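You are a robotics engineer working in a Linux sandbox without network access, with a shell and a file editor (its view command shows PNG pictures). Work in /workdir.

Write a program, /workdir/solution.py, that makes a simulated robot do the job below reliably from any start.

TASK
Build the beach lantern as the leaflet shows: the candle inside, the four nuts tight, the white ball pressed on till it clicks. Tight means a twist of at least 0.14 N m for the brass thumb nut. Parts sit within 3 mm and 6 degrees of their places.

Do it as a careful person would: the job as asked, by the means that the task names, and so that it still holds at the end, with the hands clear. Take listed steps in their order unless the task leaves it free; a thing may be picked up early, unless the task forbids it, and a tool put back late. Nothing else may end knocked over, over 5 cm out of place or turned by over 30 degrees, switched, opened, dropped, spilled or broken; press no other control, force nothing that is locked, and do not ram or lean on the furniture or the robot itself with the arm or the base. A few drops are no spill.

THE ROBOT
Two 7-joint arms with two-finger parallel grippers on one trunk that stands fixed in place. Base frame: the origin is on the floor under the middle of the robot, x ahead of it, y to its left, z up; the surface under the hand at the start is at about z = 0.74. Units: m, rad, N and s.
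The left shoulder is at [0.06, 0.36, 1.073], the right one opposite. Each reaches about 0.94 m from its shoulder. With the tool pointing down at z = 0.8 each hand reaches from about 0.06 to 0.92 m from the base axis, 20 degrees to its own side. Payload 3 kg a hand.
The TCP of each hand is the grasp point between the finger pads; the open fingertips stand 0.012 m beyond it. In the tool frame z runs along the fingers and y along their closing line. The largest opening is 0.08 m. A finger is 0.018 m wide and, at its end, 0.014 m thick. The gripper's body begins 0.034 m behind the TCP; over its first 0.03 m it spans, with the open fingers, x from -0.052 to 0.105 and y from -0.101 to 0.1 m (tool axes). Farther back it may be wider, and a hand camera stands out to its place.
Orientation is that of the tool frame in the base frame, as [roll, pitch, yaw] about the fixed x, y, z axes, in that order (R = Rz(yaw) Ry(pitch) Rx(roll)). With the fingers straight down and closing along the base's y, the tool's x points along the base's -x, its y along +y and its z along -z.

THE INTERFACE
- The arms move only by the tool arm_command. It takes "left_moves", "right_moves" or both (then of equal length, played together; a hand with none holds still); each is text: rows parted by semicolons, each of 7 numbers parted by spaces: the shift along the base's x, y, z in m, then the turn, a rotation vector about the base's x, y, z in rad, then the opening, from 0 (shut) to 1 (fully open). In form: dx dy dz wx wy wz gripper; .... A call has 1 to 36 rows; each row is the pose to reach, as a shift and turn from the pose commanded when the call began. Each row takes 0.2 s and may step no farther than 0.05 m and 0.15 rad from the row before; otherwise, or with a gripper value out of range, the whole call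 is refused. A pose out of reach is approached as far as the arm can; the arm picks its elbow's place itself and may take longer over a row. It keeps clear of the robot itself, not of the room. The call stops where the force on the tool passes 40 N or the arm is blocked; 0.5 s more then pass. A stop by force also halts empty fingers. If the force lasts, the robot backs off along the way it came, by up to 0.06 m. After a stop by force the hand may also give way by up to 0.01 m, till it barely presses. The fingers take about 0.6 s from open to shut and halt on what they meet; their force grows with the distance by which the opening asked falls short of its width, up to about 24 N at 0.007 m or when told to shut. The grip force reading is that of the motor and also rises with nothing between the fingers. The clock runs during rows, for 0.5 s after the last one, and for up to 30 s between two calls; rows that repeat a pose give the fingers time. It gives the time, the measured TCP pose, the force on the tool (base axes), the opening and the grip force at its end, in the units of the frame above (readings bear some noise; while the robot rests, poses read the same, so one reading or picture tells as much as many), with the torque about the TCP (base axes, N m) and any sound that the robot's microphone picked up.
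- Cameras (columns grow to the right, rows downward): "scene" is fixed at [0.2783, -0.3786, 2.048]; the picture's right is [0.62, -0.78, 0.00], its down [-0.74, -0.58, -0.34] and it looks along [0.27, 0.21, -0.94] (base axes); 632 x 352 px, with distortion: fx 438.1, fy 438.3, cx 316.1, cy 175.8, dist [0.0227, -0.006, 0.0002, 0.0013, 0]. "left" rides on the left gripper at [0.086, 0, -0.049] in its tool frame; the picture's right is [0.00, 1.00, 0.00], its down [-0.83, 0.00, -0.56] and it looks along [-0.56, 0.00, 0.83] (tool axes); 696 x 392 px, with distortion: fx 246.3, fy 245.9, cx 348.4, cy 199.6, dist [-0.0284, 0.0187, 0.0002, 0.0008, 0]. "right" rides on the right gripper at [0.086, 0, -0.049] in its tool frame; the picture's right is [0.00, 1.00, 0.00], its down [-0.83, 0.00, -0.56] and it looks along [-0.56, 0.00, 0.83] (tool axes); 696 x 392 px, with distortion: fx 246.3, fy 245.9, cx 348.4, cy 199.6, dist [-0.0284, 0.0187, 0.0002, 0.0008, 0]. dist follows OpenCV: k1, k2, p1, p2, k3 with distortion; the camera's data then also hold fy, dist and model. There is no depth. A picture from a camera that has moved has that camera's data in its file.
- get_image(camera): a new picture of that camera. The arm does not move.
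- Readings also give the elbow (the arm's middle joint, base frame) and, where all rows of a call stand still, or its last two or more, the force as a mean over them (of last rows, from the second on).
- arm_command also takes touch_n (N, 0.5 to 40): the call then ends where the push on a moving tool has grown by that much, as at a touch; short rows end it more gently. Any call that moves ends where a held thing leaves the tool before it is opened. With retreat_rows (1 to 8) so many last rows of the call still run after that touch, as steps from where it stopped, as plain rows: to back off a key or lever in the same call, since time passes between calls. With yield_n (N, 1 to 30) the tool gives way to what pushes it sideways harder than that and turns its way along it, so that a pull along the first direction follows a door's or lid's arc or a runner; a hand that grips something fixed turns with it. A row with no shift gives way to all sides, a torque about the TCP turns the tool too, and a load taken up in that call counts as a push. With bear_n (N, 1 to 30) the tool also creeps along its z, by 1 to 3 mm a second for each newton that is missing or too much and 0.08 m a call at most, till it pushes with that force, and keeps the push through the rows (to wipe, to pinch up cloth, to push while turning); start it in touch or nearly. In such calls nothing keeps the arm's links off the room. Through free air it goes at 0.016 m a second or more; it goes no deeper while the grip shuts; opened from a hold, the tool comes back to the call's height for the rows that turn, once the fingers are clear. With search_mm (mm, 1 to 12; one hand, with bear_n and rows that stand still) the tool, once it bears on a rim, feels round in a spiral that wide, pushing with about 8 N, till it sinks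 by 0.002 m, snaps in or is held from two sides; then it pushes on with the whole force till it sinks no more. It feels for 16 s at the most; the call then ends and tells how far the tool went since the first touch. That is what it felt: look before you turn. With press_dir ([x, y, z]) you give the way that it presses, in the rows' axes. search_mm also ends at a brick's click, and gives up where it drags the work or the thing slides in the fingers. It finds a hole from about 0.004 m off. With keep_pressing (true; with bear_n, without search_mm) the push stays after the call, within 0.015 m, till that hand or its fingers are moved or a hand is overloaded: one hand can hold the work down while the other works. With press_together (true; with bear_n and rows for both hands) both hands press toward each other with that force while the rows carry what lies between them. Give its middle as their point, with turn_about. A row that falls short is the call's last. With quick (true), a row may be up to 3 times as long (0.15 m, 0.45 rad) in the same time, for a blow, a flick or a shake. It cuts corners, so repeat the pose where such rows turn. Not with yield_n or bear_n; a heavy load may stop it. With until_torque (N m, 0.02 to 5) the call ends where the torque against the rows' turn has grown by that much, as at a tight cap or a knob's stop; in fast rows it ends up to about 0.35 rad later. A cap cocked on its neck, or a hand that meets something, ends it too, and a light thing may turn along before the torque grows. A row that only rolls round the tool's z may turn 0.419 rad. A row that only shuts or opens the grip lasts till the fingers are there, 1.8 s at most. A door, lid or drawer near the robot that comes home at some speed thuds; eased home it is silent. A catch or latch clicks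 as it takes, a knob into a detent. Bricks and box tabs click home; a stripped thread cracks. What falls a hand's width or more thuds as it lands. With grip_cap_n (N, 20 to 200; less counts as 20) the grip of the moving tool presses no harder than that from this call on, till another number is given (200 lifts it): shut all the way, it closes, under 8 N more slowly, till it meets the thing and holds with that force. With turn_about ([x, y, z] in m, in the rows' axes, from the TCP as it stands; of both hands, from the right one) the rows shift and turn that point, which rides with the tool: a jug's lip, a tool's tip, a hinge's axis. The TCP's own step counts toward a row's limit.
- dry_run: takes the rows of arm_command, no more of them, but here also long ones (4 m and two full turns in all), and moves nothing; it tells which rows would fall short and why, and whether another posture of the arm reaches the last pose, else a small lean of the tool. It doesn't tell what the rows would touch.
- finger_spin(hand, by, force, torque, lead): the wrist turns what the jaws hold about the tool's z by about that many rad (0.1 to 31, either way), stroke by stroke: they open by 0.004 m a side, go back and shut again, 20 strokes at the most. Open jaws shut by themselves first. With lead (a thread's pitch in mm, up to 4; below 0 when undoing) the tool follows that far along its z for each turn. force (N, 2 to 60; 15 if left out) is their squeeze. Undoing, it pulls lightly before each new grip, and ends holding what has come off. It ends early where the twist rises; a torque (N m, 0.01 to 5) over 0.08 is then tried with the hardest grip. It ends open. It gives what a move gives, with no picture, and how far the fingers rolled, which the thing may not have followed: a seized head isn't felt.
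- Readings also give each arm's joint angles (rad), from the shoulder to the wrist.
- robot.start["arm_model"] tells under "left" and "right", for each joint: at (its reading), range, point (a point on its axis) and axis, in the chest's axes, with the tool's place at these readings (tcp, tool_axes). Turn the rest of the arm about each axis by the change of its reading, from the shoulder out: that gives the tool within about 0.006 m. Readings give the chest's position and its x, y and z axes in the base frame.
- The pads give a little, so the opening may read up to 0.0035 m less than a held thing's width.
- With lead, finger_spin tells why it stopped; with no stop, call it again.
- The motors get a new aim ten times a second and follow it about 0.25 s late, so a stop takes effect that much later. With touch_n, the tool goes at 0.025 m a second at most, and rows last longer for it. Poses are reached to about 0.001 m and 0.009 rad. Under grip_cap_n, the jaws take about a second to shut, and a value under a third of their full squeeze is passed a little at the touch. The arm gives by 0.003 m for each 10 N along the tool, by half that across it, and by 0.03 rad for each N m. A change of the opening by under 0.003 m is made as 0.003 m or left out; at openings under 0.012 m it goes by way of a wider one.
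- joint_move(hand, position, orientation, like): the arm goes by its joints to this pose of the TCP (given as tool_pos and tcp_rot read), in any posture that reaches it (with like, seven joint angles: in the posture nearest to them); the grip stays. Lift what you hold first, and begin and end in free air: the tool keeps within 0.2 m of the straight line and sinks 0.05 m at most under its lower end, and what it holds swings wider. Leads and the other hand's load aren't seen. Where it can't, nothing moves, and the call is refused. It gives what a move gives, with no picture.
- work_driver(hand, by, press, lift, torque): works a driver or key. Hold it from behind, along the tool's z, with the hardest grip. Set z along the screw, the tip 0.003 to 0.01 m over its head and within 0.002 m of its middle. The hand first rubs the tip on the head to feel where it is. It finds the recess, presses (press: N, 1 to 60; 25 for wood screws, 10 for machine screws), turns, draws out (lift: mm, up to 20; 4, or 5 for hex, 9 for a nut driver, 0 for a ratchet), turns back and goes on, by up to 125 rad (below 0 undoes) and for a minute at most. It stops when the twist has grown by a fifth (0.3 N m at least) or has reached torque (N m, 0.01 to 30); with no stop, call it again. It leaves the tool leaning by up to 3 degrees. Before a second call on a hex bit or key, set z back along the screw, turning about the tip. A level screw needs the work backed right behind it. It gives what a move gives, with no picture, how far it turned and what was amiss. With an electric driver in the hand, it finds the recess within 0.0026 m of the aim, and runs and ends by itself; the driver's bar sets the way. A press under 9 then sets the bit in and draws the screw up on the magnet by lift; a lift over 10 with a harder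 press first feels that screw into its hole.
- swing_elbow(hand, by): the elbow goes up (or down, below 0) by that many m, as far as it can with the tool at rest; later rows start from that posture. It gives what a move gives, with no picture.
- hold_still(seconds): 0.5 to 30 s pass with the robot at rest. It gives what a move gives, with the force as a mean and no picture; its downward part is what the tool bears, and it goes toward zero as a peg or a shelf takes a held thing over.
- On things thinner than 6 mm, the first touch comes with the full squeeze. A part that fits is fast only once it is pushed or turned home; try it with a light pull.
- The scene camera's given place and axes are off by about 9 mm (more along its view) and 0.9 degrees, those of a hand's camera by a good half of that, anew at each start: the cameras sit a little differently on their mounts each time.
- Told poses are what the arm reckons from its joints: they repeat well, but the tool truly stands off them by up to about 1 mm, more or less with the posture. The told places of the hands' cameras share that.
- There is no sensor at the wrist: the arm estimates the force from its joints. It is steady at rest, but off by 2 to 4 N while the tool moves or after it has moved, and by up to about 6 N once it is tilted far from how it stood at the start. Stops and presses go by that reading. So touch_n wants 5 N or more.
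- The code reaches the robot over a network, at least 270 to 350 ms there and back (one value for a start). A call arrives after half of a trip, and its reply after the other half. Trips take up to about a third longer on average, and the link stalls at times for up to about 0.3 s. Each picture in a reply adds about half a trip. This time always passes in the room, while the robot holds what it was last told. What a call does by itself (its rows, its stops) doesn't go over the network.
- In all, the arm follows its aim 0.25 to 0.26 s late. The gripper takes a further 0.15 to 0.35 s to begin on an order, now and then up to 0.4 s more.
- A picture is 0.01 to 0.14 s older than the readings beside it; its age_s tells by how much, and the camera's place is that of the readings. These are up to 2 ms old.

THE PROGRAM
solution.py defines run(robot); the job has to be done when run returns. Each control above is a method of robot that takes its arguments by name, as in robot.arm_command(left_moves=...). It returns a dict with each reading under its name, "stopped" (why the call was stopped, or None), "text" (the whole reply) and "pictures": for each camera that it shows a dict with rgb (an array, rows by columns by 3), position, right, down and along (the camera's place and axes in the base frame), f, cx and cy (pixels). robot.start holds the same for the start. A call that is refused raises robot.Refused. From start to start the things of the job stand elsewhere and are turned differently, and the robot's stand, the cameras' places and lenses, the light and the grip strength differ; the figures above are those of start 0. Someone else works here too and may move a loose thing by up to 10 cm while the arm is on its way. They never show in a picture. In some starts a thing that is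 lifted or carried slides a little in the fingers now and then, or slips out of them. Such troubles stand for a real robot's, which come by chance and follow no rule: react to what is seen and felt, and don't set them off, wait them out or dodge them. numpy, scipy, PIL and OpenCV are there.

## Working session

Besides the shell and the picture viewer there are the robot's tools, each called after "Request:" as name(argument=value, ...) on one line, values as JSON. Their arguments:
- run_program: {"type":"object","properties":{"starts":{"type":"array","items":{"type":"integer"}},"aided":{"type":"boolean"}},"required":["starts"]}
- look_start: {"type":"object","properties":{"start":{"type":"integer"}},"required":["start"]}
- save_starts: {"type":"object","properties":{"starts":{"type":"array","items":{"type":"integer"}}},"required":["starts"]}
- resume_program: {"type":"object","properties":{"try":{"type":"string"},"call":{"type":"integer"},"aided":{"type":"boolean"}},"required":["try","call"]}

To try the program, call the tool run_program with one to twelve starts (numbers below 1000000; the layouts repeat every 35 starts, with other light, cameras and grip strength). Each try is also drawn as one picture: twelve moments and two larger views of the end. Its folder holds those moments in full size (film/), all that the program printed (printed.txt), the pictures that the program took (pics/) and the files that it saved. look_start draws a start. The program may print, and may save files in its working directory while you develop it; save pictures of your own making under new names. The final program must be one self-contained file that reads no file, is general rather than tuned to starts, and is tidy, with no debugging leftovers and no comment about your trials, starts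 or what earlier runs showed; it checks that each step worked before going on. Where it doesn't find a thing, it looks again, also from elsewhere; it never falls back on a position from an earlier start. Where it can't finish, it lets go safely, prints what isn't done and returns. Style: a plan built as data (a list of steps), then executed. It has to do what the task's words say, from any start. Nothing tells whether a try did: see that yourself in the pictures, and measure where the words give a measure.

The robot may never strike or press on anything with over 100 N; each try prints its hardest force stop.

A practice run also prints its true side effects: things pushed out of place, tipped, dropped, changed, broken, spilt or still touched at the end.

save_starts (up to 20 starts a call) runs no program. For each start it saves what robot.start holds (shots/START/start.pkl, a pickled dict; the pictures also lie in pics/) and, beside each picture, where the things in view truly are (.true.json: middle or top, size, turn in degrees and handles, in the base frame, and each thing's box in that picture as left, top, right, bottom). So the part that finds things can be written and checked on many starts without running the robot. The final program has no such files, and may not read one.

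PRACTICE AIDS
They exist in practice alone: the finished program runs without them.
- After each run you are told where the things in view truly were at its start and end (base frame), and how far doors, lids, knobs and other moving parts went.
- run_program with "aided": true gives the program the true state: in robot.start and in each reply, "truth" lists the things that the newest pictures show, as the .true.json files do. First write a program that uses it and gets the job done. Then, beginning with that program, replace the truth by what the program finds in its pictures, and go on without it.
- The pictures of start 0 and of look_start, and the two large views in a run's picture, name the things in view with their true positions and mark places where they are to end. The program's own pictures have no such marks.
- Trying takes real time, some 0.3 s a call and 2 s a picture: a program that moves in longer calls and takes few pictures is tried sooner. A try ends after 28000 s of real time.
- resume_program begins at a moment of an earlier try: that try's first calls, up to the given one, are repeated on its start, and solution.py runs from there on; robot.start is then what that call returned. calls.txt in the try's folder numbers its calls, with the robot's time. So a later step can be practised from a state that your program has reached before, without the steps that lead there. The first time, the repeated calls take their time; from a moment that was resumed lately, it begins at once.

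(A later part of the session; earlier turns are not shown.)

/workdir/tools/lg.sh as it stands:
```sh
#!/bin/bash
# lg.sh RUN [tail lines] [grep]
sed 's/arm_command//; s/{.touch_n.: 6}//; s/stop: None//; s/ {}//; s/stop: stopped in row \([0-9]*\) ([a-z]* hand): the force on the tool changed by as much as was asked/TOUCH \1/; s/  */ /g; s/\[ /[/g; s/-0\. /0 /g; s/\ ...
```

```bash
cd /workdir; W=200 tools/lg.sh 011_start30 175
```

```text
[192 428] f61 held pane d -0.3,0.3,0.2 0,0,0.1 sh 0.69 44 gap 0.0024
[192 428] f62 lantern 442.8,-30.8 y132.8 d -0.5,-0.7 sh 0.69 507
[192 428] f63 guide 475.1,-64.8 y-137.2 d 0.4,0.5 sh 0.82 177
[194 430] f64 held pane d -0.2,0,0.2 0,0,0 sh 0.70 45 gap 0.0024
[194 430] f65 lantern 442.8,-31.2 y132.7 d 0,-0.5 sh 0.68 505
[194 430] f66 guide 475.3,-65 y-137.2 d 0.6,0.7 sh 0.80 174
[196 434] seated 475.1,-64.3,854.4 left to go -0.3,-0.2 rot 0,0,0 
[198 444] L {'touch_n': 10} 475.6,-65.4,853.7 F 1.7,0.1,1.4 gap 0.0024 TOUCH 
[201 448] STEP 10 slide pane 3 into its grooves
[203 454] f67 pane 767.7,126.8,746 y3.9 d0.2 sh 0.84 78
[205 458] f68 pane 767.7,126.9,746.2 y3.9 d0.1 sh 0.87 159
[210 468] f69 held pane d 0.3,0.4,0.4 -0.1,-0.2,0.1 sh 0.66 42 gap 0.0024
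[210 468] f70 lantern 442.6,-30.6 y133.0 d -0.2,0.7 sh 0.75 506
[210 468] f71 guide 477.2,1.4 y-46.9 d 0.1,-0.1 sh 0.97 203
[212 470] f72 held pane d -0.1,0,0.1 0,0,0 sh 0.67 43 gap 0.0024
[212 470] f73 lantern 442.8,-30.6 y132.9 d 0.1,0 sh 0.80 536
[212 470] f74 guide 477.5,1.2 y-46.9 d 0.2,-0.2 sh 0.96 202
[214 474] seated 477.4,1.4,854.5 left to go 0.1,0.3 rot 0,0,0 
[216 484] L {'touch_n': 10} 476.8,1.7,853.5 F 1.5,-0.2,1.3 gap 0.0024 TOUCH 
[219 488] STEP 11 slide pane 4 into its grooves
[221 492] f75 pane 771.2,77.1,746 y3.8 d0.4 sh 0.82 76
[223 496] f76 pane 771.2,77.1,746.1 y3.8 d0.0 sh 0.83 153
[228 508] f77 held pane d 0,0.4,-0.1 0.1,-0.1,0.1 sh 0.50 32 gap 0.0024
[228 508] f78 lantern 442.9,-30.5 y132.7 d 0.1,0.1 sh 0.67 430
[228 508] f79 guide 410.8,3.9 y42.4 d -0.3,-0.1 sh 0.84 180
[230 511] f80 held pane d 0.1,0,0 0.2,-0.1,0 sh 0.62 40 gap 0.0024
[230 511] f81 lantern 443,-30.4 y132.6 d 0.1,0.2 sh 0.68 440
[230 511] f82 guide 410.8,3.9 y42.4 d -0.4,-0.3 sh 0.81 172
[232 514] seated 410.7,4,853.8 left to go -0.6,-0.3 rot 0,0,0 
[234 525] L {'touch_n': 10} 411,3.4,852.7 F 1.4,-1,2.3 gap 0.0024 TOUCH 
[237 528] STEP 12 lay the top frame on
[240 540] f83 top frame 788,-236.5,739.8 y-0.1 d0.7 sh 0.75 130
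[242 543] f84 top frame 787.9,-236.4,739.8 y-0.2 d0.1 sh 0.68 244
[247 554] f85 held top frame d 0,-0.3,2.6 -0.5,0,-0.3 sh 0.76 109 gap 0.0333
[247 554] f86 lantern 441.5,-30.4 y132.8 d -1.5,0 sh 0.81 346
[247 554] f87 guide 441.3,-30.2 y132.7 d -0.2,0.2 sh 0.86 38
[249 556] f88 held top frame d 0.1,0,-0.2 -0.1,0,-0.1 sh 0.78 111 gap 0.0333
[249 556] f89 lantern 441.3,-30.6 y132.8 d -0.2,-0.2 sh 0.80 345
[249 556] f90 guide 441.2,-30.3 y132.7 d -0.1,0.2 sh 0.86 38
[251 562] seated 407.4,-61.8,876.8 left to go 0,-0.4 rot 0,0,0 
[253 567] R {'touch_n': 10} 409.4,-61.3,876.5 F -2.3,-0.2,2.8 gap 0.0333 TOUCH 
[256 571] STEP 13 screw nut 1 tight
[259 582] f91 nut 774.9,322.3,743.3 y-0.0 d3.6 sh 0.82 31
[261 585] f92 nut 774.2,321,741.2 y-0.0 d1.4 sh 0.75 55
[266 597] f93 held nut d -0.4,0.3,-0.2 0,0,0 sh 0.81 21 gap 0.0175
[266 597] f94 lantern 443.9,-30.1 y132.8 d 2.6,0.5 sh 0.69 97
[266 597] f95 guide 378.7,-26.9 y132.8 d 1.2,0.7 sh 0.58 7
[268 599] f96 held nut d 0,0.1,0 0,0,0 sh 0.81 21 gap 0.0175
[268 599] f97 lantern 444.6,-30.2 y131.8 d 0.7,-0.1 sh 0.56 73
[268 599] f98 guide 378.7,-26.1 y131.8 d 0.5,0.5 sh 0.50 6
[270 601] seated 378.7,-25.5,883.6 left to go -0.5,-0.5 rot 0,0,0 
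[271 604] L 378,-26.2,888.1 F 1.5,-0.2,1.9 gap 0.0175 TOUCH 
[273 667] L finger_spin {'hand': 'left', 'by': 31, 'lead': 0.8, 'torque': 0.2} 373.4,-19.8,883.9 F 1.4,-1,-0.1 gap 0.0287 {'fingers rolled': 18.151, 'strokes': 7}
[275 729] L finger_spin {'hand': 'left', 'by': 31, 'lead': 0.8, 'torque': 0.2} 371.3,-16.7,882.5 F 0.9,0.4,0.8 gap 0.0287 {'fingers rolled': 15.708, 'strokes': 6}
[277 774] L finger_spin {'hand': 'left', 'by': 31, 'lead': 0.8, 'torque': 0.2} 370.3,-15.8,882.9 F 1.3,0,0.4 gap 0.0287 the twist at the wrist rose to the torque asked for {'fingers rolled': 4.014, 's
[281 778] STEP 14 screw nut 3 tight
[284 789] f99 nut 594.4,-201.5,744.9 y-0.0 d2.7 sh 0.81 30
[286 793] f100 nut 594.2,-199.8,742 y0.0 d1.7 sh 0.69 52
[291 802] f101 held nut d 0.2,0.1,0.1 0,0,0 sh 0.81 21 gap 0.0178
[291 802] f102 lantern 443.3,-27.4 y131.9 d -1.3,2.9 sh 0.34 121
[291 802] RAISED Trouble('the lantern is not where it was')
[312 846] f103 lantern 436.3,-24 y127.8 d -8.3,6.2 sh 0.66 646
[312 846] FOUND hood:792,-445 nut:837,-354 nut:546,39 ball:675,-407
[312 846] STEP 14 screw nut 3 tight
[314 852] f104 held nut d 0.3,0.1,0.1 0,0,0 sh 0.81 21 gap 0.0175
[314 852] f105 lantern 436.2,-23.6 y127.5 d -0.1,0.4 sh 0.66 252
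[314 852] f106 guide 501.8,-32.4 y127.5 d -0.3,-0.1 sh 1.00 13
[316 854] f107 held nut d 0,0,0 0,0,0 sh 0.81 21 gap 0.0175
[316 854] f108 lantern 436.2,-23.5 y127.4 d 0,0.1 sh 0.66 252
[316 854] f109 guide 501.7,-32.5 y127.4 d -0.4,-0.2 sh 0.92 11
[318 857] seated 501.9,-32,884.1 left to go -0.1,-0.1 rot 0,0,0 
[319 860] R 503.6,-31.8,890.5 F -1,-0.2,0.5 gap 0.0175 TOUCH 
[321 922] R finger_spin {'hand': 'right', 'by': 31, 'lead': 0.8, 'torque': 0.2} 502.6,-32.5,887.9 F 0.1,-0.4,0.2 gap 0.0287 {'fingers rolled': 19.024, 'strokes': 7}
[323 983] R finger_spin {'hand': 'right', 'by': 31, 'lead': 0.8, 'torque': 0.2} 503.8,-33.9,885.1 F -2.6,-0.5,-1 gap 0.0287 {'fingers rolled': 15.708, 'strokes': 6}
[325 1020] R finger_spin {'hand': 'right', 'by': 31, 'lead': 0.8, 'torque': 0.2} 503.7,-34.1,885.5 F -0.5,-1.4,-0.2 gap 0.0283 the twist at the wrist rose to the torque asked for {'fingers rolled': 2.
[329 1023] STEP 15 screw nut 2 tight
[332 1034] f110 nut 548.3,40.6,742.7 y0.0 d2.9 sh 0.79 30
[334 1038] f111 nut 547.5,39.9,741 y0.0 d1.0 sh 0.72 58
[339 1048] f112 held nut d 0.8,0.3,0.4 0,0,0 sh 0.74 20 gap 0.0178
[339 1048] f113 lantern 439.1,-24.9 y126.8 d 2.8,-1.4 sh 0.70 111
[339 1048] f114 guide 429.7,-90.7 y126.8 d 0.1,-0.1 sh 0.83 10
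[341 1050] f115 held nut d 0,0.1,0 0,0,0 sh 0.82 23 gap 0.0178
[341 1050] f116 lantern 439.1,-24.9 y126.7 d 0,0 sh 0.68 99
[341 1050] f117 guide 429.5,-90.7 y126.7 d 0,0 sh 0.67 8
[343 1052] seated 428.6,-90.9,884.3 left to go 0,0.6 rot 0,0,0 
[344 1055] L 427.9,-91,889.5 F 2.1,1.1,1.2 gap 0.0178 TOUCH 
[346 1118] L finger_spin {'hand': 'left', 'by': 31, 'lead': 0.8, 'torque': 0.2} 425.7,-92.5,887.3 F 0.6,0.2,1.2 gap 0.0287 {'fingers rolled': 17.977, 'strokes': 7}
[348 1178] L finger_spin {'hand': 'left', 'by': 31, 'lead': 0.8, 'torque': 0.2} 420.7,-94,884.7 F 0.3,-0.3,1.8 gap 0.0287 {'fingers rolled': 15.708, 'strokes': 6}
[350 1222] L finger_spin {'hand': 'left', 'by': 31, 'lead': 0.8, 'torque': 0.2} 416.8,-95.5,882.6 F 1.1,-0.7,0.4 gap 0.0287 the twist at the wrist rose to the torque asked for {'fingers rolled': 4.451
[354 1226] STEP 16 screw nut 4 tight
[356 1237] R 656,-351.5,986 F -1.8,-1.9,0.2 gap 0.0283 stopped in row 11 (right hand): the arm was blocked; the commanded pose is now the measured one {'the right forearm leant on something, up to 128
[356 1237] RAISED Trouble('the right hand was stopped on its way')
[357 1240] R 380.1,-379,1049.6 F -0.6,-1,-1.8 gap 0.0283 {'hardest press of base, trunk or arm so far': '125 N', 'stops so far': 1}
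[358 1244] L 378.9,49.7,1049.2 F 0.3,0.8,1.6 gap 0.0801 {'hardest press of base, trunk or arm so far': '125 N', 'stops so far': 1}
[360 1248] L 679.3,49.9,1049 F 0.8,-0.9,0.9 gap 0.0801 {'hardest press of base, trunk or arm so far': '125 N', 'stops so far': 1}
[362 1251] L 679.4,200.1,1050.2 F 0.4,0.1,0.6 gap 0.0801 {'hardest press of base, trunk or arm so far': '125 N', 'stops so far': 1}
[364 1254] L 678.7,349.9,1048.3 F 0.8,-0.7,1.9 gap 0.0801 {'hardest press of base, trunk or arm so far': '125 N', 'stops so far': 1}
[366 1258] L 380,300,1049.4 F 1.4,-0.9,1.3 gap 0.0801 {'hardest press of base, trunk or arm so far': '125 N', 'stops so far': 1}
[368 1261] L 379.3,379.8,1049.2 F 0.7,-0.3,0.2 gap 0.0801 {'hardest press of base, trunk or arm so far': '125 N', 'stops so far': 1}
[369 1265] R 379.5,-169.3,1050.1 F -0.9,-2.1,-0.8 gap 0.0801 {'hardest press of base, trunk or arm so far': '125 N', 'stops so far': 1}
[371 1269] R 681,-170.4,1050.6 F -3.3,-2.4,-0.3 gap 0.0801 {'hardest press of base, trunk or arm so far': '125 N', 'stops so far': 1}
[373 1273] R 721.2,-380.4,1049.8 F -2.1,-1.9,-1 gap 0.0801 {'hardest press of base, trunk or arm so far': '125 N', 'stops so far': 1}
[375 1277] R 381.2,-379.2,1049.7 F -2.1,-1.9,-1.8 gap 0.0801 {'hardest press of base, trunk or arm so far': '125 N', 'stops so far': 1}
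[376 1277] f118 lantern 429.8,-31.2 y122.3 d -9.3,-6.3 sh 0.73 837
[376 1277] FOUND hood:792,-445 nut:837,-354 ball:675,-407
[376 1277] STEP 16 screw nut 4 tight
[377 1284] R 838.1,-354.2,813.5 F -1.4,-1.1,-1.6 gap 0.0297 {'hardest press of base, trunk or arm so far': '125 N', 'stops so far': 1}
[378 1284] f119 nut 835.1,-353.7,742.7 y0.0 d1.9 sh 0.81 30
[379 1288] R 836.2,-353.9,776.7 F -1.3,-1.8,0.2 gap 0.0297 {'hardest press of base, trunk or arm so far': '125 N', 'stops so far': 1}
[380 1288] f120 nut 835.3,-353.7,742.2 y0.0 d0.2 sh 0.72 59
[381 1291] R 835.9,-353.5,756 F -1.4,-1.9,0.1 gap 0.0297 {'hardest press of base, trunk or arm so far': '125 N', 'stops so far': 1}
[382 1292] R 835.8,-353.4,755.9 F -1.4,-1.7,0.1 gap 0.0178 {'hardest press of base, trunk or arm so far': '125 N', 'stops so far': 1}
[383 1295] R 835.7,-353.7,926.7 F -2,-0.2,0 gap 0.0178 {'hardest press of base, trunk or arm so far': '125 N', 'stops so far': 1}
[384 1300] R 444.9,33.3,916 F -1.7,-0.5,-0.2 gap 0.0178 {'hardest press of base, trunk or arm so far': '125 N', 'stops so far': 1}
[385 1300] f121 held nut d 0,0.2,0 0,0,0 sh 0.81 22 gap 0.0178
[385 1300] f122 lantern 428.8,-30 y123.0 d -1,1.2 sh 0.68 121
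[385 1300] f123 guide 443.4,34.1 y123.0 d 0.8,-0.9 sh 0.92 11
[386 1302] R 445.1,34.1,909.1 F -2.3,0,1.3 gap 0.0178 {'hardest press of base, trunk or arm so far': '125 N', 'stops so far': 1}
[387 1302] f124 held nut d 0,0,0 0,0,0 sh 0.81 22 gap 0.0178
[387 1302] f125 lantern 429,-30 y123.0 d 0.1,-0.1 sh 0.68 119
[387 1302] f126 guide 443.5,33.7 y123.0 d 0.7,-1.3 sh 1.00 13
[388 1304] R 443.8,33.6,896.8 F -1.1,0.9,1.5 gap 0.0178 {'hardest press of base, trunk or arm so far': '125 N', 'stops so far': 1}
[389 1304] seated 443.8,33.7,883.8 left to go 0.7,0 rot 0,0,0 
[390 1307] R 443.6,33.7,890.7 F -1.9,0.3,2.4 gap 0.0175 TOUCH {'hardest press of base, trunk or arm so far': '125 N', 'stops so far': 1}
[392 1370] R finger_spin {'hand': 'right', 'by': 31, 'lead': 0.8, 'torque': 0.2} 441.8,36.1,887.8 F -2.6,0.2,0.9 gap 0.0287 {'hardest press of base, trunk or arm so far': '125 N', 'stops so far': 1, '
[394 1431] R finger_spin {'hand': 'right', 'by': 31, 'lead': 0.8, 'torque': 0.2} 441.1,36.7,885.6 F -4.4,-1.8,0.3 gap 0.0287 {'hardest press of base, trunk or arm so far': '125 N', 'stops so far': 1, 
[396 1472] R finger_spin {'hand': 'right', 'by': 31, 'lead': 0.8, 'torque': 0.2} 440.6,37.7,885.9 F -2.3,-0.7,-1.2 gap 0.0287 the twist at the wrist rose to the torque asked for {'hardest press of bas
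[398 1474] R 440.6,37.7,885.9 F -2.3,-0.8,-1.3 gap 0.0287 {'hardest press of base, trunk or arm so far': '125 N', 'stops so far': 1}
[399 1476] R 439.9,37.6,916.6 F -2.2,-1.6,-2 gap 0.0287 {'hardest press of base, trunk or arm so far': '125 N', 'stops so far': 1}
[400 1476] STEP 17 set the hood into the frame
[401 1482] R 793.1,-445.1,841.2 F -1.5,0,-1.1 gap 0.0536 {'hardest press of base, trunk or arm so far': '125 N', 'stops so far': 1}
[402 1482] f127 hood 791.6,-445.9,740.2 y-0.0 d0.9 sh 0.83 128
[403 1486] R 792.5,-446.3,801.2 F -1.7,-0.3,1.3 gap 0.0536 {'hardest press of base, trunk or arm so far': '125 N', 'stops so far': 1}
[404 1486] f128 hood 791.7,-445.8,740.1 y-0.0 d0.1 sh 0.85 258
[405 1489] R 792.6,-446.2,781.6 F -1.7,-1,-0.4 gap 0.0536 {'hardest press of base, trunk or arm so far': '125 N', 'stops so far': 1}
[406 1491] R 792.5,-446.1,781.7 F -1.7,-1,-0.3 gap 0.0364 {'hardest press of base, trunk or arm so far': '125 N', 'stops so far': 1}
[407 1494] R 792,-445.8,970.5 F -2.1,-1.9,-1.5 gap 0.0364 {'hardest press of base, trunk or arm so far': '125 N', 'stops so far': 1}
[408 1498] R 429.8,-29.9,953.6 F 0,-1.9,-0.3 gap 0.0364 {'hardest press of base, trunk or arm so far': '125 N', 'stops so far': 1}
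[409 1498] f129 held hood d 0.9,0.1,-0.4 -0.1,0,0 sh 0.67 93 gap 0.0364
[409 1498] f130 lantern 428.5,-27.5 y124.7 d -0.5,2.5 sh 0.75 218
[409 1498] f131 guide 428.7,-27.6 y124.7 d 0.2,-0.1 sh 0.87 77
[410 1501] R 430.8,-28,938.3 F -1.3,-2.5,1.3 gap 0.0364 {'hardest press of base, trunk or arm so far': '125 N', 'stops so far': 1}
[411 1501] f132 held hood d -0.1,0,-0.2 -0.1,0.1,0 sh 0.72 99 gap 0.0364
[411 1501] f133 lantern 428.5,-27.4 y124.6 d -0.1,0.1 sh 0.73 231
[411 1501] f134 guide 428.7,-27.4 y124.6 d 0.2,0 sh 0.93 83
[412 1504] R 430.2,-27.1,916.5 F -2.7,-1.9,0.9 gap 0.0364 {'hardest press of base, trunk or arm so far': '125 N', 'stops so far': 1}
[413 1504] seated 429.6,-27.5,903.4 left to go 0,0.2 rot 0,0,0 
[414 1508] R 430.1,-27.3,904.7 F -3.2,-2.1,1.7 gap 0.0364 TOUCH {'hardest press of base, trunk or arm so far': '125 N', 'stops so far': 1}
[415 1509] R 430.2,-27.4,904.7 F -3.1,-2,1.9 gap 0.0542 {'hardest press of base, trunk or arm so far': '125 N', 'stops so far': 1}
[416 1511] R 430.4,-27.7,954 F -3.1,-0.2,-0.7 gap 0.0542 {'hardest press of base, trunk or arm so far': '125 N', 'stops so far': 1}
[417 1511] STEP 18 press the ball on
[418 1517] R 675.2,-406.4,813.3 F -2,-1.7,0.7 gap 0.0343 {'hardest press of base, trunk or arm so far': '125 N', 'stops so far': 1}
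[419 1517] f135 ball 675,-407.4,739.8 y-0.0 d0.4 sh 1.00 30
[420 1520] R 676,-408.2,773.6 F -1.6,0.9,2.7 gap 0.0343 {'hardest press of base, trunk or arm so far': '125 N', 'stops so far': 1}
[421 1520] f136 ball 674.9,-407.3,739.6 y-0.0 d0.1 sh 1.00 60
[422 1523] R 676.3,-407.4,753.2 F -1.7,-0.1,1.6 gap 0.0343 {'hardest press of base, trunk or arm so far': '125 N', 'stops so far': 1}
[423 1524] R 676.3,-407.4,753.3 F -1.6,-0.3,1.7 gap 0.0199 {'hardest press of base, trunk or arm so far': '125 N', 'stops so far': 1}
[424 1528] R 675.8,-407,972.6 F -0.5,-1.2,1.1 gap 0.0199 {'hardest press of base, trunk or arm so far': '125 N', 'stops so far': 1}
[425 1532] R 430,-27.6,963 F -0.6,-2.3,1.6 gap 0.0199 {'hardest press of base, trunk or arm so far': '125 N', 'stops so far': 1}
[426 1532] f137 held ball d 0.3,0.1,0 0,0,0 sh 1.00 24 gap 0.0199
[426 1532] f138 lantern 428.3,-26.7 y124.7 d -0.2,0.7 sh 0.70 294
[426 1532] f139 guide 428.5,-26.6 y124.7 d 0.2,0.2 sh 0.68 88
[427 1534] R 429.6,-26.4,961 F -0.5,-2.2,1.6 gap 0.0199 {'hardest press of base, trunk or arm so far': '125 N', 'stops so far': 1}
[428 1534] f140 held ball d 0.1,0,0 0,0,0 sh 1.00 24 gap 0.0199
[428 1534] f141 lantern 428.5,-26.9 y124.8 d 0.2,-0.2 sh 0.72 304
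[428 1534] f142 guide 428.7,-26.6 y124.8 d 0.1,0.3 sh 0.71 92
[429 1537] R 429.2,-26.4,938.4 F -2,-0.5,1.3 gap 0.0199 {'hardest press of base, trunk or arm so far': '125 N', 'stops so far': 1}
[430 1537] seated 428.9,-26.3,922.4 left to go 0.5,-0.1 rot 0,0,0 
[431 1541] R 429.9,-26.3,923.6 F -3.1,-1.8,2 gap 0.0199 TOUCH {'hardest press of base, trunk or arm so far': '125 N', 'stops so far': 1}
[433 1544] R {'touch_n': 28} 430.1,-26.4,921.9 F -5.5,-3.5,2.5 gap 0.0196 TOUCH {'heard': 'snap', 'hardest press of base, trunk or arm so far': '125 N', 'stops so far': 1}
[435 1546] R 430,-26.4,921.9 F -2.4,-2.1,-1 gap 0.0336 {'hardest press of base, trunk or arm so far': '125 N', 'stops so far': 1}
[436 1548] R 430.9,-26.9,964.7 F -2.5,-1.5,-1.5 gap 0.0336 {'hardest press of base, trunk or arm so far': '125 N', 'stops so far': 1}
[437 1548] STEP 19 take the hands away
[438 1552] R 380.3,-380.3,1049.9 F -2.2,0.1,-0.3 gap 0.0336 {'hardest press of base, trunk or arm so far': '125 N', 'stops so far': 1}
[438 1552] END
```

View /workdir/runs/011_start30/film.png

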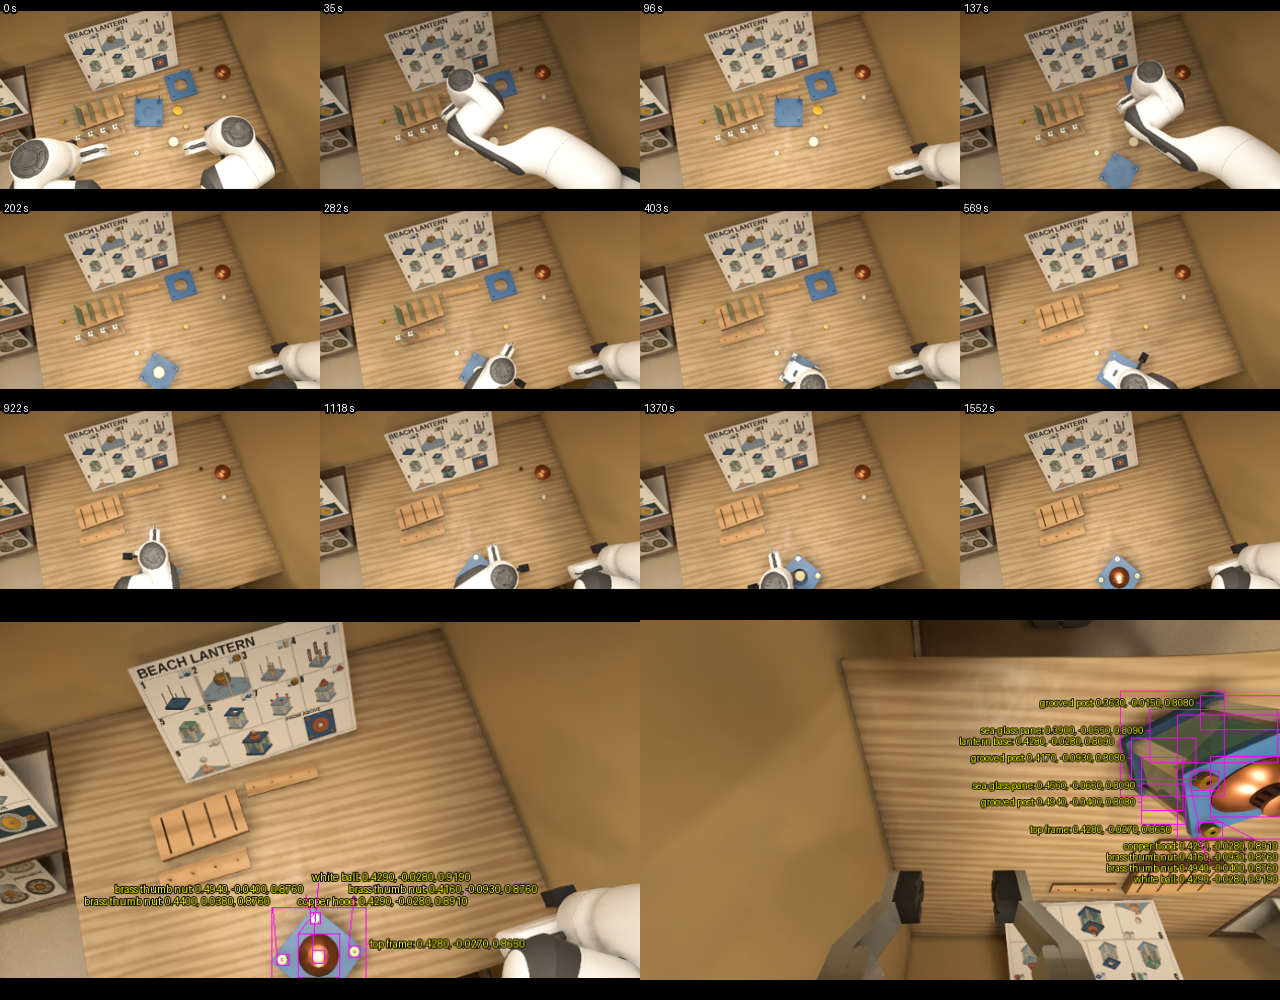

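View /workdir/view/leaf.png

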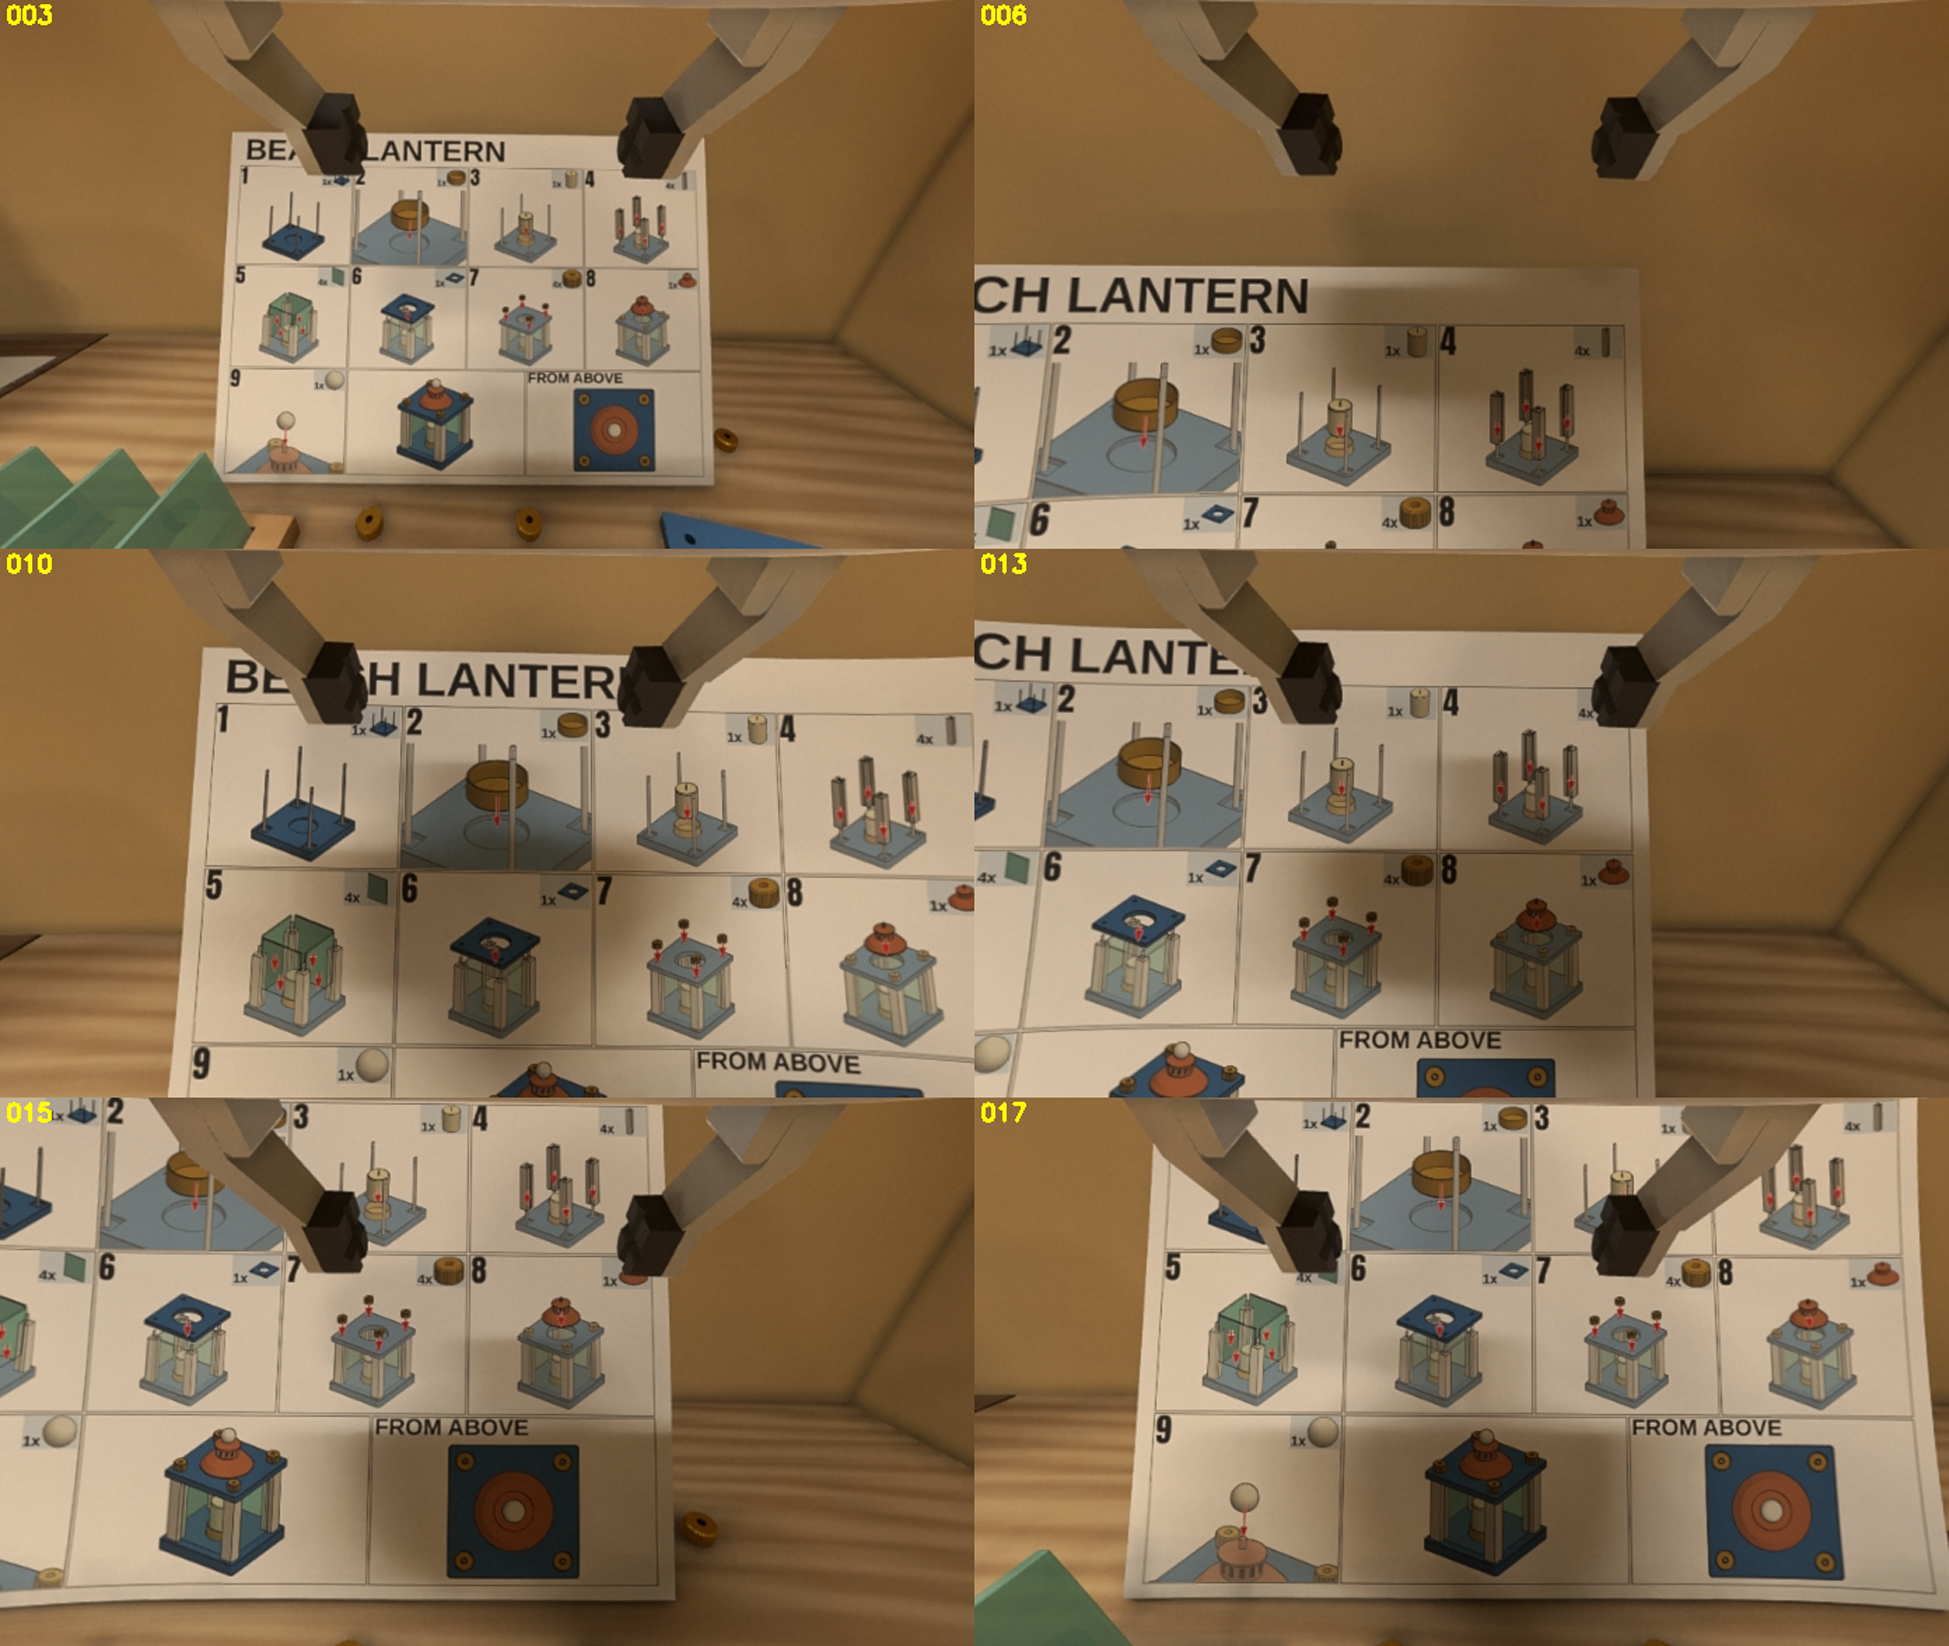

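```bash
cd /workdir; cat exp/nut.py exp/elbow.py; for r in 012_start30 013_start30 014_start30; do echo == $r; W=260 tools/lg.sh $r 28; done
```

```text
def _screw(self, seat):
    arm, way = self.fetch(seat)
    seated = self.line_up(arm, seat, way)
    arm.feel(seated, step=0.0015)
    def tell(tag):
        arm.look()
        T = DEV.get("truth") or []
        T = T if isinstance(T, list) else T.get("things", T)
        if not DEV.get("shown"): DEV["shown"] = 1; log(str([t for t in T if "nut" in t["name"]])[:900])
        out = []
        for t in T:
            n = t.get("name", "")
            p = t.get("centre")
            if "base" in n or ("nut" in n and p[2] > 0.8) or "frame" in n:
                out.append("%s %s %s" % (n[-5:], mm(p), (t.get("yaw"), t.get("tilt"))))
        log(tag, "|", "; ".join(out), "| E", arm.reply[arm.name + "_elbow"], "q", arm.reply[arm.name + "_joint angles"], "M", arm.reply[arm.name + "_moment"])
    def spin(**k):
        arm.note(self.robot.finger_spin(hand=arm.name, lead=0.8, **k)); arm.tool = arm.reading @ arm.bias
        tell(str(k))
        return arm.reply["stopped"]
    tell("touch")
    for _ in range(5):
        if spin(by=15, torque=0.05): break
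    for t in (0.08, 0.1, 0.14, 0.2, 0.25, 0.3, 0.4):
        spin(by=0.8, torque=t)
    self.leave(arm, seat)
    tell("left")
PLAN[13] = (PLAN[13][0], _screw, PLAN[13][2])

def run(robot):
    np.set_printoptions(precision=3, suppress=True, linewidth=200)
    for k, v in robot.start["arm_model"]["right"].items():
        print(k, v)
    a = Arm(robot, "right")
    def show(tag):
        r = a.reply
        print(tag, "t%.0f" % r["t"], np.array(r["right_tool_pos"]), "E", np.array(r["right_elbow"]), "q", np.array(r["right_joint angles"]), r.get("stopped") or "")
    def go(tag, p):
        try: a.go(p)
        except Trouble as e: print(e)
        show(tag)
    show("start")
    go("home", a.home)
    for yaw in (0, 1.5, -1.5, 3.0, -1.2):
        p = stance((0.48, -0.03, 0.95), 0)
        az = a.azimuth(p)
        p = stance((0.48, -0.03, 0.95), az + QUARTER / 2 + (yaw if abs(yaw) < 2.6 else 2.6))
        go("mid %.1f" % yaw, p)
        go("  home", a.home)
    p = stance((0.48, -0.03, 0.95), az + QUARTER / 2 - 2.6)
    go("mid -2.6", p)
    go("  home", a.home)
    for by in (0.3, -0.01, 0.3):
        a.note(robot.swing_elbow(hand="right", by=by)); show("swing %g" % by); print(a.reply["text"][:300])
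    go("mid", stance((0.45, 0.12, 0.92), az))
    a.note(robot.swing_elbow(hand="right", by=0.3)); show("swing")
    a.note(robot.finger_spin(hand="right", by=10, lead=0.8, torque=0.2)); show("spin"); print(a.reply["text"])
    a.tool = a.reading
    go("  home", a.home)
== 012_start30
== 013_start30
[256 0] STEP 13 screw nut 1 tight
[259 582] f0 nut 774.8,321.9,743.2 y-0.0 d3.2 sh 0.76 29
[261 586] f1 nut 774.2,320.7,740.8 y-0.0 d1.3 sh 0.70 54
[266 597] f2 held nut d 0.5,0.3,0.3 0,0,0 sh 0.77 20 gap 0.0175
[266 597] f3 lantern 444,-30.4 y132.8 d 2.7,0.2 sh 0.66 92
[266 597] f4 guide 378.6,-27.1 y132.8 d 1,0.8 sh 0.50 6
[268 599] f5 held nut d 0,0.1,0 0,0,0 sh 0.81 21 gap 0.0175
[268 599] f6 lantern 444.4,-30.2 y131.8 d 0.4,0.2 sh 0.57 75
[268 599] f7 guide 378.1,-25.7 y131.8 d 0.1,0.7 sh 0.67 8
[270 602] seated 377.5,-25.7,884.1 left to go -0.2,0.5 rot 0,0,0 
[271 604] L 375.4,-25.4,888.7 F -1,0.4,2.2 gap 0.0175 TOUCH 
[272 604] [{'name': 'lantern base', 'centre': [0.44, -0.03, 0.809], 'size': [0.126, 0.126, 0.137], 'yaw': 132.0, 'tilt': 0, 'foot_top_z': [0.74, 0.877]}, {'name': 'grooved post', 'centre': [0.374, -0.026, 0.808], 'size': [0.018, 0.018, 0.104], 'yaw': -48.0, 't
[272 604] RAISED Traceback (most recent call last):
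 File "solution.py", line 1480, in step
 action(b, *args)
 ~~~~~~^^^^^^^^^^
 File "solution.py", line 1378, in _screw
 tell("touch")
 ~~~~^^^^^^^^^
 File "solution.py", line 1372, in tell
 out.append("%s %s %s" % (n[-5:], mm(p), [v for k, v in t.items() if "turn" in k]))
 ~~^^^
 File "solution.py", line 1428, in mm
 def mm(v, k=1e3): return ",".join("%g" % (round(x * k, 1) + 0.0) for x in v)
 ^
TypeError: 'NoneType' object is not iterable
== 014_start30
[272 604] [{'name': 'brass thumb nut', 'centre': [0.375, -0.028, 0.881], 'size': [0.019, 0.018, 0.012], 'yaw': -176.0, 'tilt': 0, 'foot_top_z': [0.875, 0.887]}, {'name': 'brass thumb nut', 'centre': [0.837, -0.354, 0.746], 'size': [0.019, 0.018, 0.012], 'yaw':
[272 604] touch | base 442,-31,809 (133.0, 0); frame 442,-31,865 (-47.0, 0); b nut 375,-28,881 (-176.0, 0) | E [0.1722, 0.2821, 1.3701] q [0.257, 0.199, 0.613, 2.393, -0.192, 0.6, -1.37] M [0.18, 0.01, -0.2]
[273 669] L finger_spin {'hand': 'left', 'lead': 0.8, 'by': 15, 'torque': 0.05} 374.8,-27.8,888.4 F 1.2,-0.4,0.2 gap 0.029 {'fingers rolled': 6.423, 'strokes': 9}
[274 669] {'by': 15, 'torque': 0.05} | base 442,-31,809 (133.0, 0); frame 442,-31,865 (-47.0, 0); b nut 375,-28,880 (-177.0, 0) | E [0.1841, 0.2911, 1.367] q [0.091, 0.23, 0.778, 2.393, -0.298, 0.602, -2.457] M [0.12, 0.01, -0.23]
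[275 744] L finger_spin {'hand': 'left', 'lead': 0.8, 'by': 15, 'torque': 0.05} 374.4,-27.6,887.6 F 1.1,-0.3,1.5 gap 0.0297 {'fingers rolled': 8.727, 'strokes': 9}
[276 744] {'by': 15, 'torque': 0.05} | base 441,-30,809 (132.0, 0); frame 441,-31,865 (-47.0, 0); b nut 375,-28,879 (53.0, 0) | E [0.181, 0.2882, 1.3679] q [0.126, 0.223, 0.745, 2.398, -0.293, 0.593, -1.73] M [0.26, 0.14, -0.04]
[277 810] L finger_spin {'hand': 'left', 'lead': 0.8, 'by': 15, 'torque': 0.05} 374.2,-26.8,886.7 F 1,0.3,0.2 gap 0.0283 {'fingers rolled': 8.587, 'strokes': 8}
[278 810] {'by': 15, 'torque': 0.05} | base 439,-29,809 (132.0, 0); frame 439,-29,865 (-48.0, 0); b nut 373,-25,878 (-79.0, 0) | E [0.2051, 0.3089, 1.361] q [-0.122, 0.302, 0.983, 2.393, -0.471, 0.618, -2.861] M [0.11, 0.15, -0.22]
[279 882] L finger_spin {'hand': 'left', 'lead': 0.8, 'by': 15, 'torque': 0.05} 372.9,-23.3,883.8 F 0.4,-0.3,-0.4 gap 0.0297 {'fingers rolled': 8.186, 'strokes': 9}
[280 882] {'by': 15, 'torque': 0.05} | base 439,-28,809 (131.0, 0); frame 439,-28,865 (-49.0, 0); b nut 373,-23,877 (161.0, 0) | E [0.182, 0.2899, 1.3679] q [0.101, 0.225, 0.764, 2.412, -0.337, 0.583, -1.71] M [0.2, -0.04, -0.27]
[281 922] L finger_spin {'hand': 'left', 'lead': 0.8, 'by': 15, 'torque': 0.05} 373.1,-23.3,882.8 F 0.8,-0.6,0.6 gap 0.0287 the twist at the wrist rose to the torque asked for {'fingers rolled': 3.7, 'strokes': 6}
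[282 922] {'by': 15, 'torque': 0.05} | base 439,-28,809 (131.0, 0); frame 438,-28,865 (-49.0, 0); b nut 373,-23,876 (-52.0, 0) | E [0.1902, 0.2959, 1.3661] q [0.023, 0.25, 0.841, 2.41, -0.394, 0.586, -2.234] M [0.2, -0.03, -0.27]
[283 938] L finger_spin {'hand': 'left', 'lead': 0.8, 'by': 0.8, 'torque': 0.08} 373.1,-23.5,882.9 F 1.4,0.3,0.5 gap 0.029 {'fingers rolled': 0.803, 'strokes': 2}
[284 938] {'by': 0.8, 'torque': 0.08} | base 439,-28,809 (131.0, 0); frame 439,-28,865 (-50.0, 0); b nut 373,-23,876 (-110.0, 0) | E [0.1999, 0.304, 1.3632] q [-0.077, 0.283, 0.934, 2.405, -0.449, 0.602, -2.71] M [0.18, 0.01, -0.29]
[285 945] L finger_spin {'hand': 'left', 'lead': 0.8, 'by': 0.8, 'torque': 0.1} 372.9,-23.4,882.8 F 0.8,-0.5,-0.2 gap 0.029 {'fingers rolled': 0.803, 'strokes': 1}
[286 945] {'by': 0.8, 'torque': 0.1} | base 439,-28,809 (130.0, 0); frame 438,-28,865 (-50.0, 0); b nut 372,-23,876 (-157.0, 0) | E [0.2272, 0.3271, 1.3519] q [-0.255, 0.386, 1.107, 2.388, -0.621, 0.661, -3.388] M [0.12, 0.07, -0.22]
[287 965] L finger_spin {'hand': 'left', 'lead': 0.8, 'by': 0.8, 'torque': 0.14} 372.6,-23.6,882.8 F 1,0.2,0 gap 0.0287 the twist at the wrist rose to the torque asked for {'fingers rolled': 0.349, 'strokes': 2}
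[288 965] {'by': 0.8, 'torque': 0.14} | base 439,-28,809 (131.0, 0); frame 438,-28,865 (-50.0, 0); b nut 372,-23,876 (-176.0, 0) | E [0.2181, 0.3189, 1.356] q [-0.201, 0.351, 1.054, 2.391, -0.543, 0.644, -3.046] M [0.17, -0.12, -0.13]
[289 984] L finger_spin {'hand': 'left', 'lead': 0.8, 'by': 0.8, 'torque': 0.2} 372.3,-23.5,882.8 F 0.2,-0.3,-0.1 gap 0.0287 the twist at the wrist rose to the torque asked for {'fingers rolled': 0.035, 'strokes': 2}
[290 984] {'by': 0.8, 'torque': 0.2} | base 439,-28,809 (131.0, 0); frame 438,-28,865 (-50.0, 0); b nut 372,-23,876 (177.0, 0) | E [0.2239, 0.324, 1.353] q [-0.236, 0.374, 1.087, 2.389, -0.572, 0.654, -3.185] M [0.16, -0.02, -0.23]
[291 998] L finger_spin {'hand': 'left', 'lead': 0.8, 'by': 0.8, 'torque': 0.25} 372,-24,882.8 F 1.2,0.9,0.6 gap 0.0287 {'fingers rolled': 0.803, 'strokes': 1}
[292 998] {'by': 0.8, 'torque': 0.25} | base 438,-28,809 (130.0, 0); frame 438,-28,865 (-50.0, 0); b nut 372,-22,876 (176.0, 0) | E [0.2331, 0.3321, 1.349] q [-0.281, 0.412, 1.133, 2.382, -0.628, 0.675, -3.159] M [0.07, 0.16, -0.19]
[293 1012] L finger_spin {'hand': 'left', 'lead': 0.8, 'by': 0.8, 'torque': 0.3} 371.2,-23.9,883.1 F 1.7,0,0.9 gap 0.0287 {'fingers rolled': 0.803, 'strokes': 1}
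[294 1012] {'by': 0.8, 'torque': 0.3} | base 437,-27,809 (130.0, 0); frame 436,-27,865 (-50.0, 0); b nut 370,-21,876 (176.0, 0) | E [0.242, 0.3409, 1.344] q [-0.323, 0.45, 1.175, 2.379, -0.688, 0.7, -3.126] M [0.0, 0.2, -0.26]
[295 1026] L finger_spin {'hand': 'left', 'lead': 0.8, 'by': 0.8, 'torque': 0.4} 371,-24.1,883.2 F 0.3,-0.3,0.9 gap 0.0287 {'fingers rolled': 0.803, 'strokes': 1}
[296 1026] {'by': 0.8, 'torque': 0.4} | base 436,-26,809 (131.0, 0); frame 435,-26,865 (-50.0, 0); b nut 369,-21,876 (176.0, 0) | E [0.2501, 0.3471, 1.338] q [-0.349, 0.487, 1.204, 2.372, -0.73, 0.728, -3.107] M [0.08, -0.02, -0.13]
[300 1030] left | base 436,-26,809 (131.0, 0); frame 435,-26,865 (-50.0, 0); b nut 369,-21,876 (176.0, 0) | E [0.2311, 0.3569, 1.351] q [-0.476, 0.44, 1.354, 2.372, -0.642, 0.782, -3.163] M [0.01, 0.11, -0.16]
[300 1030] ENDsed: can't read /workdir/runs/012_start30/log.txt: No such file or directory
```

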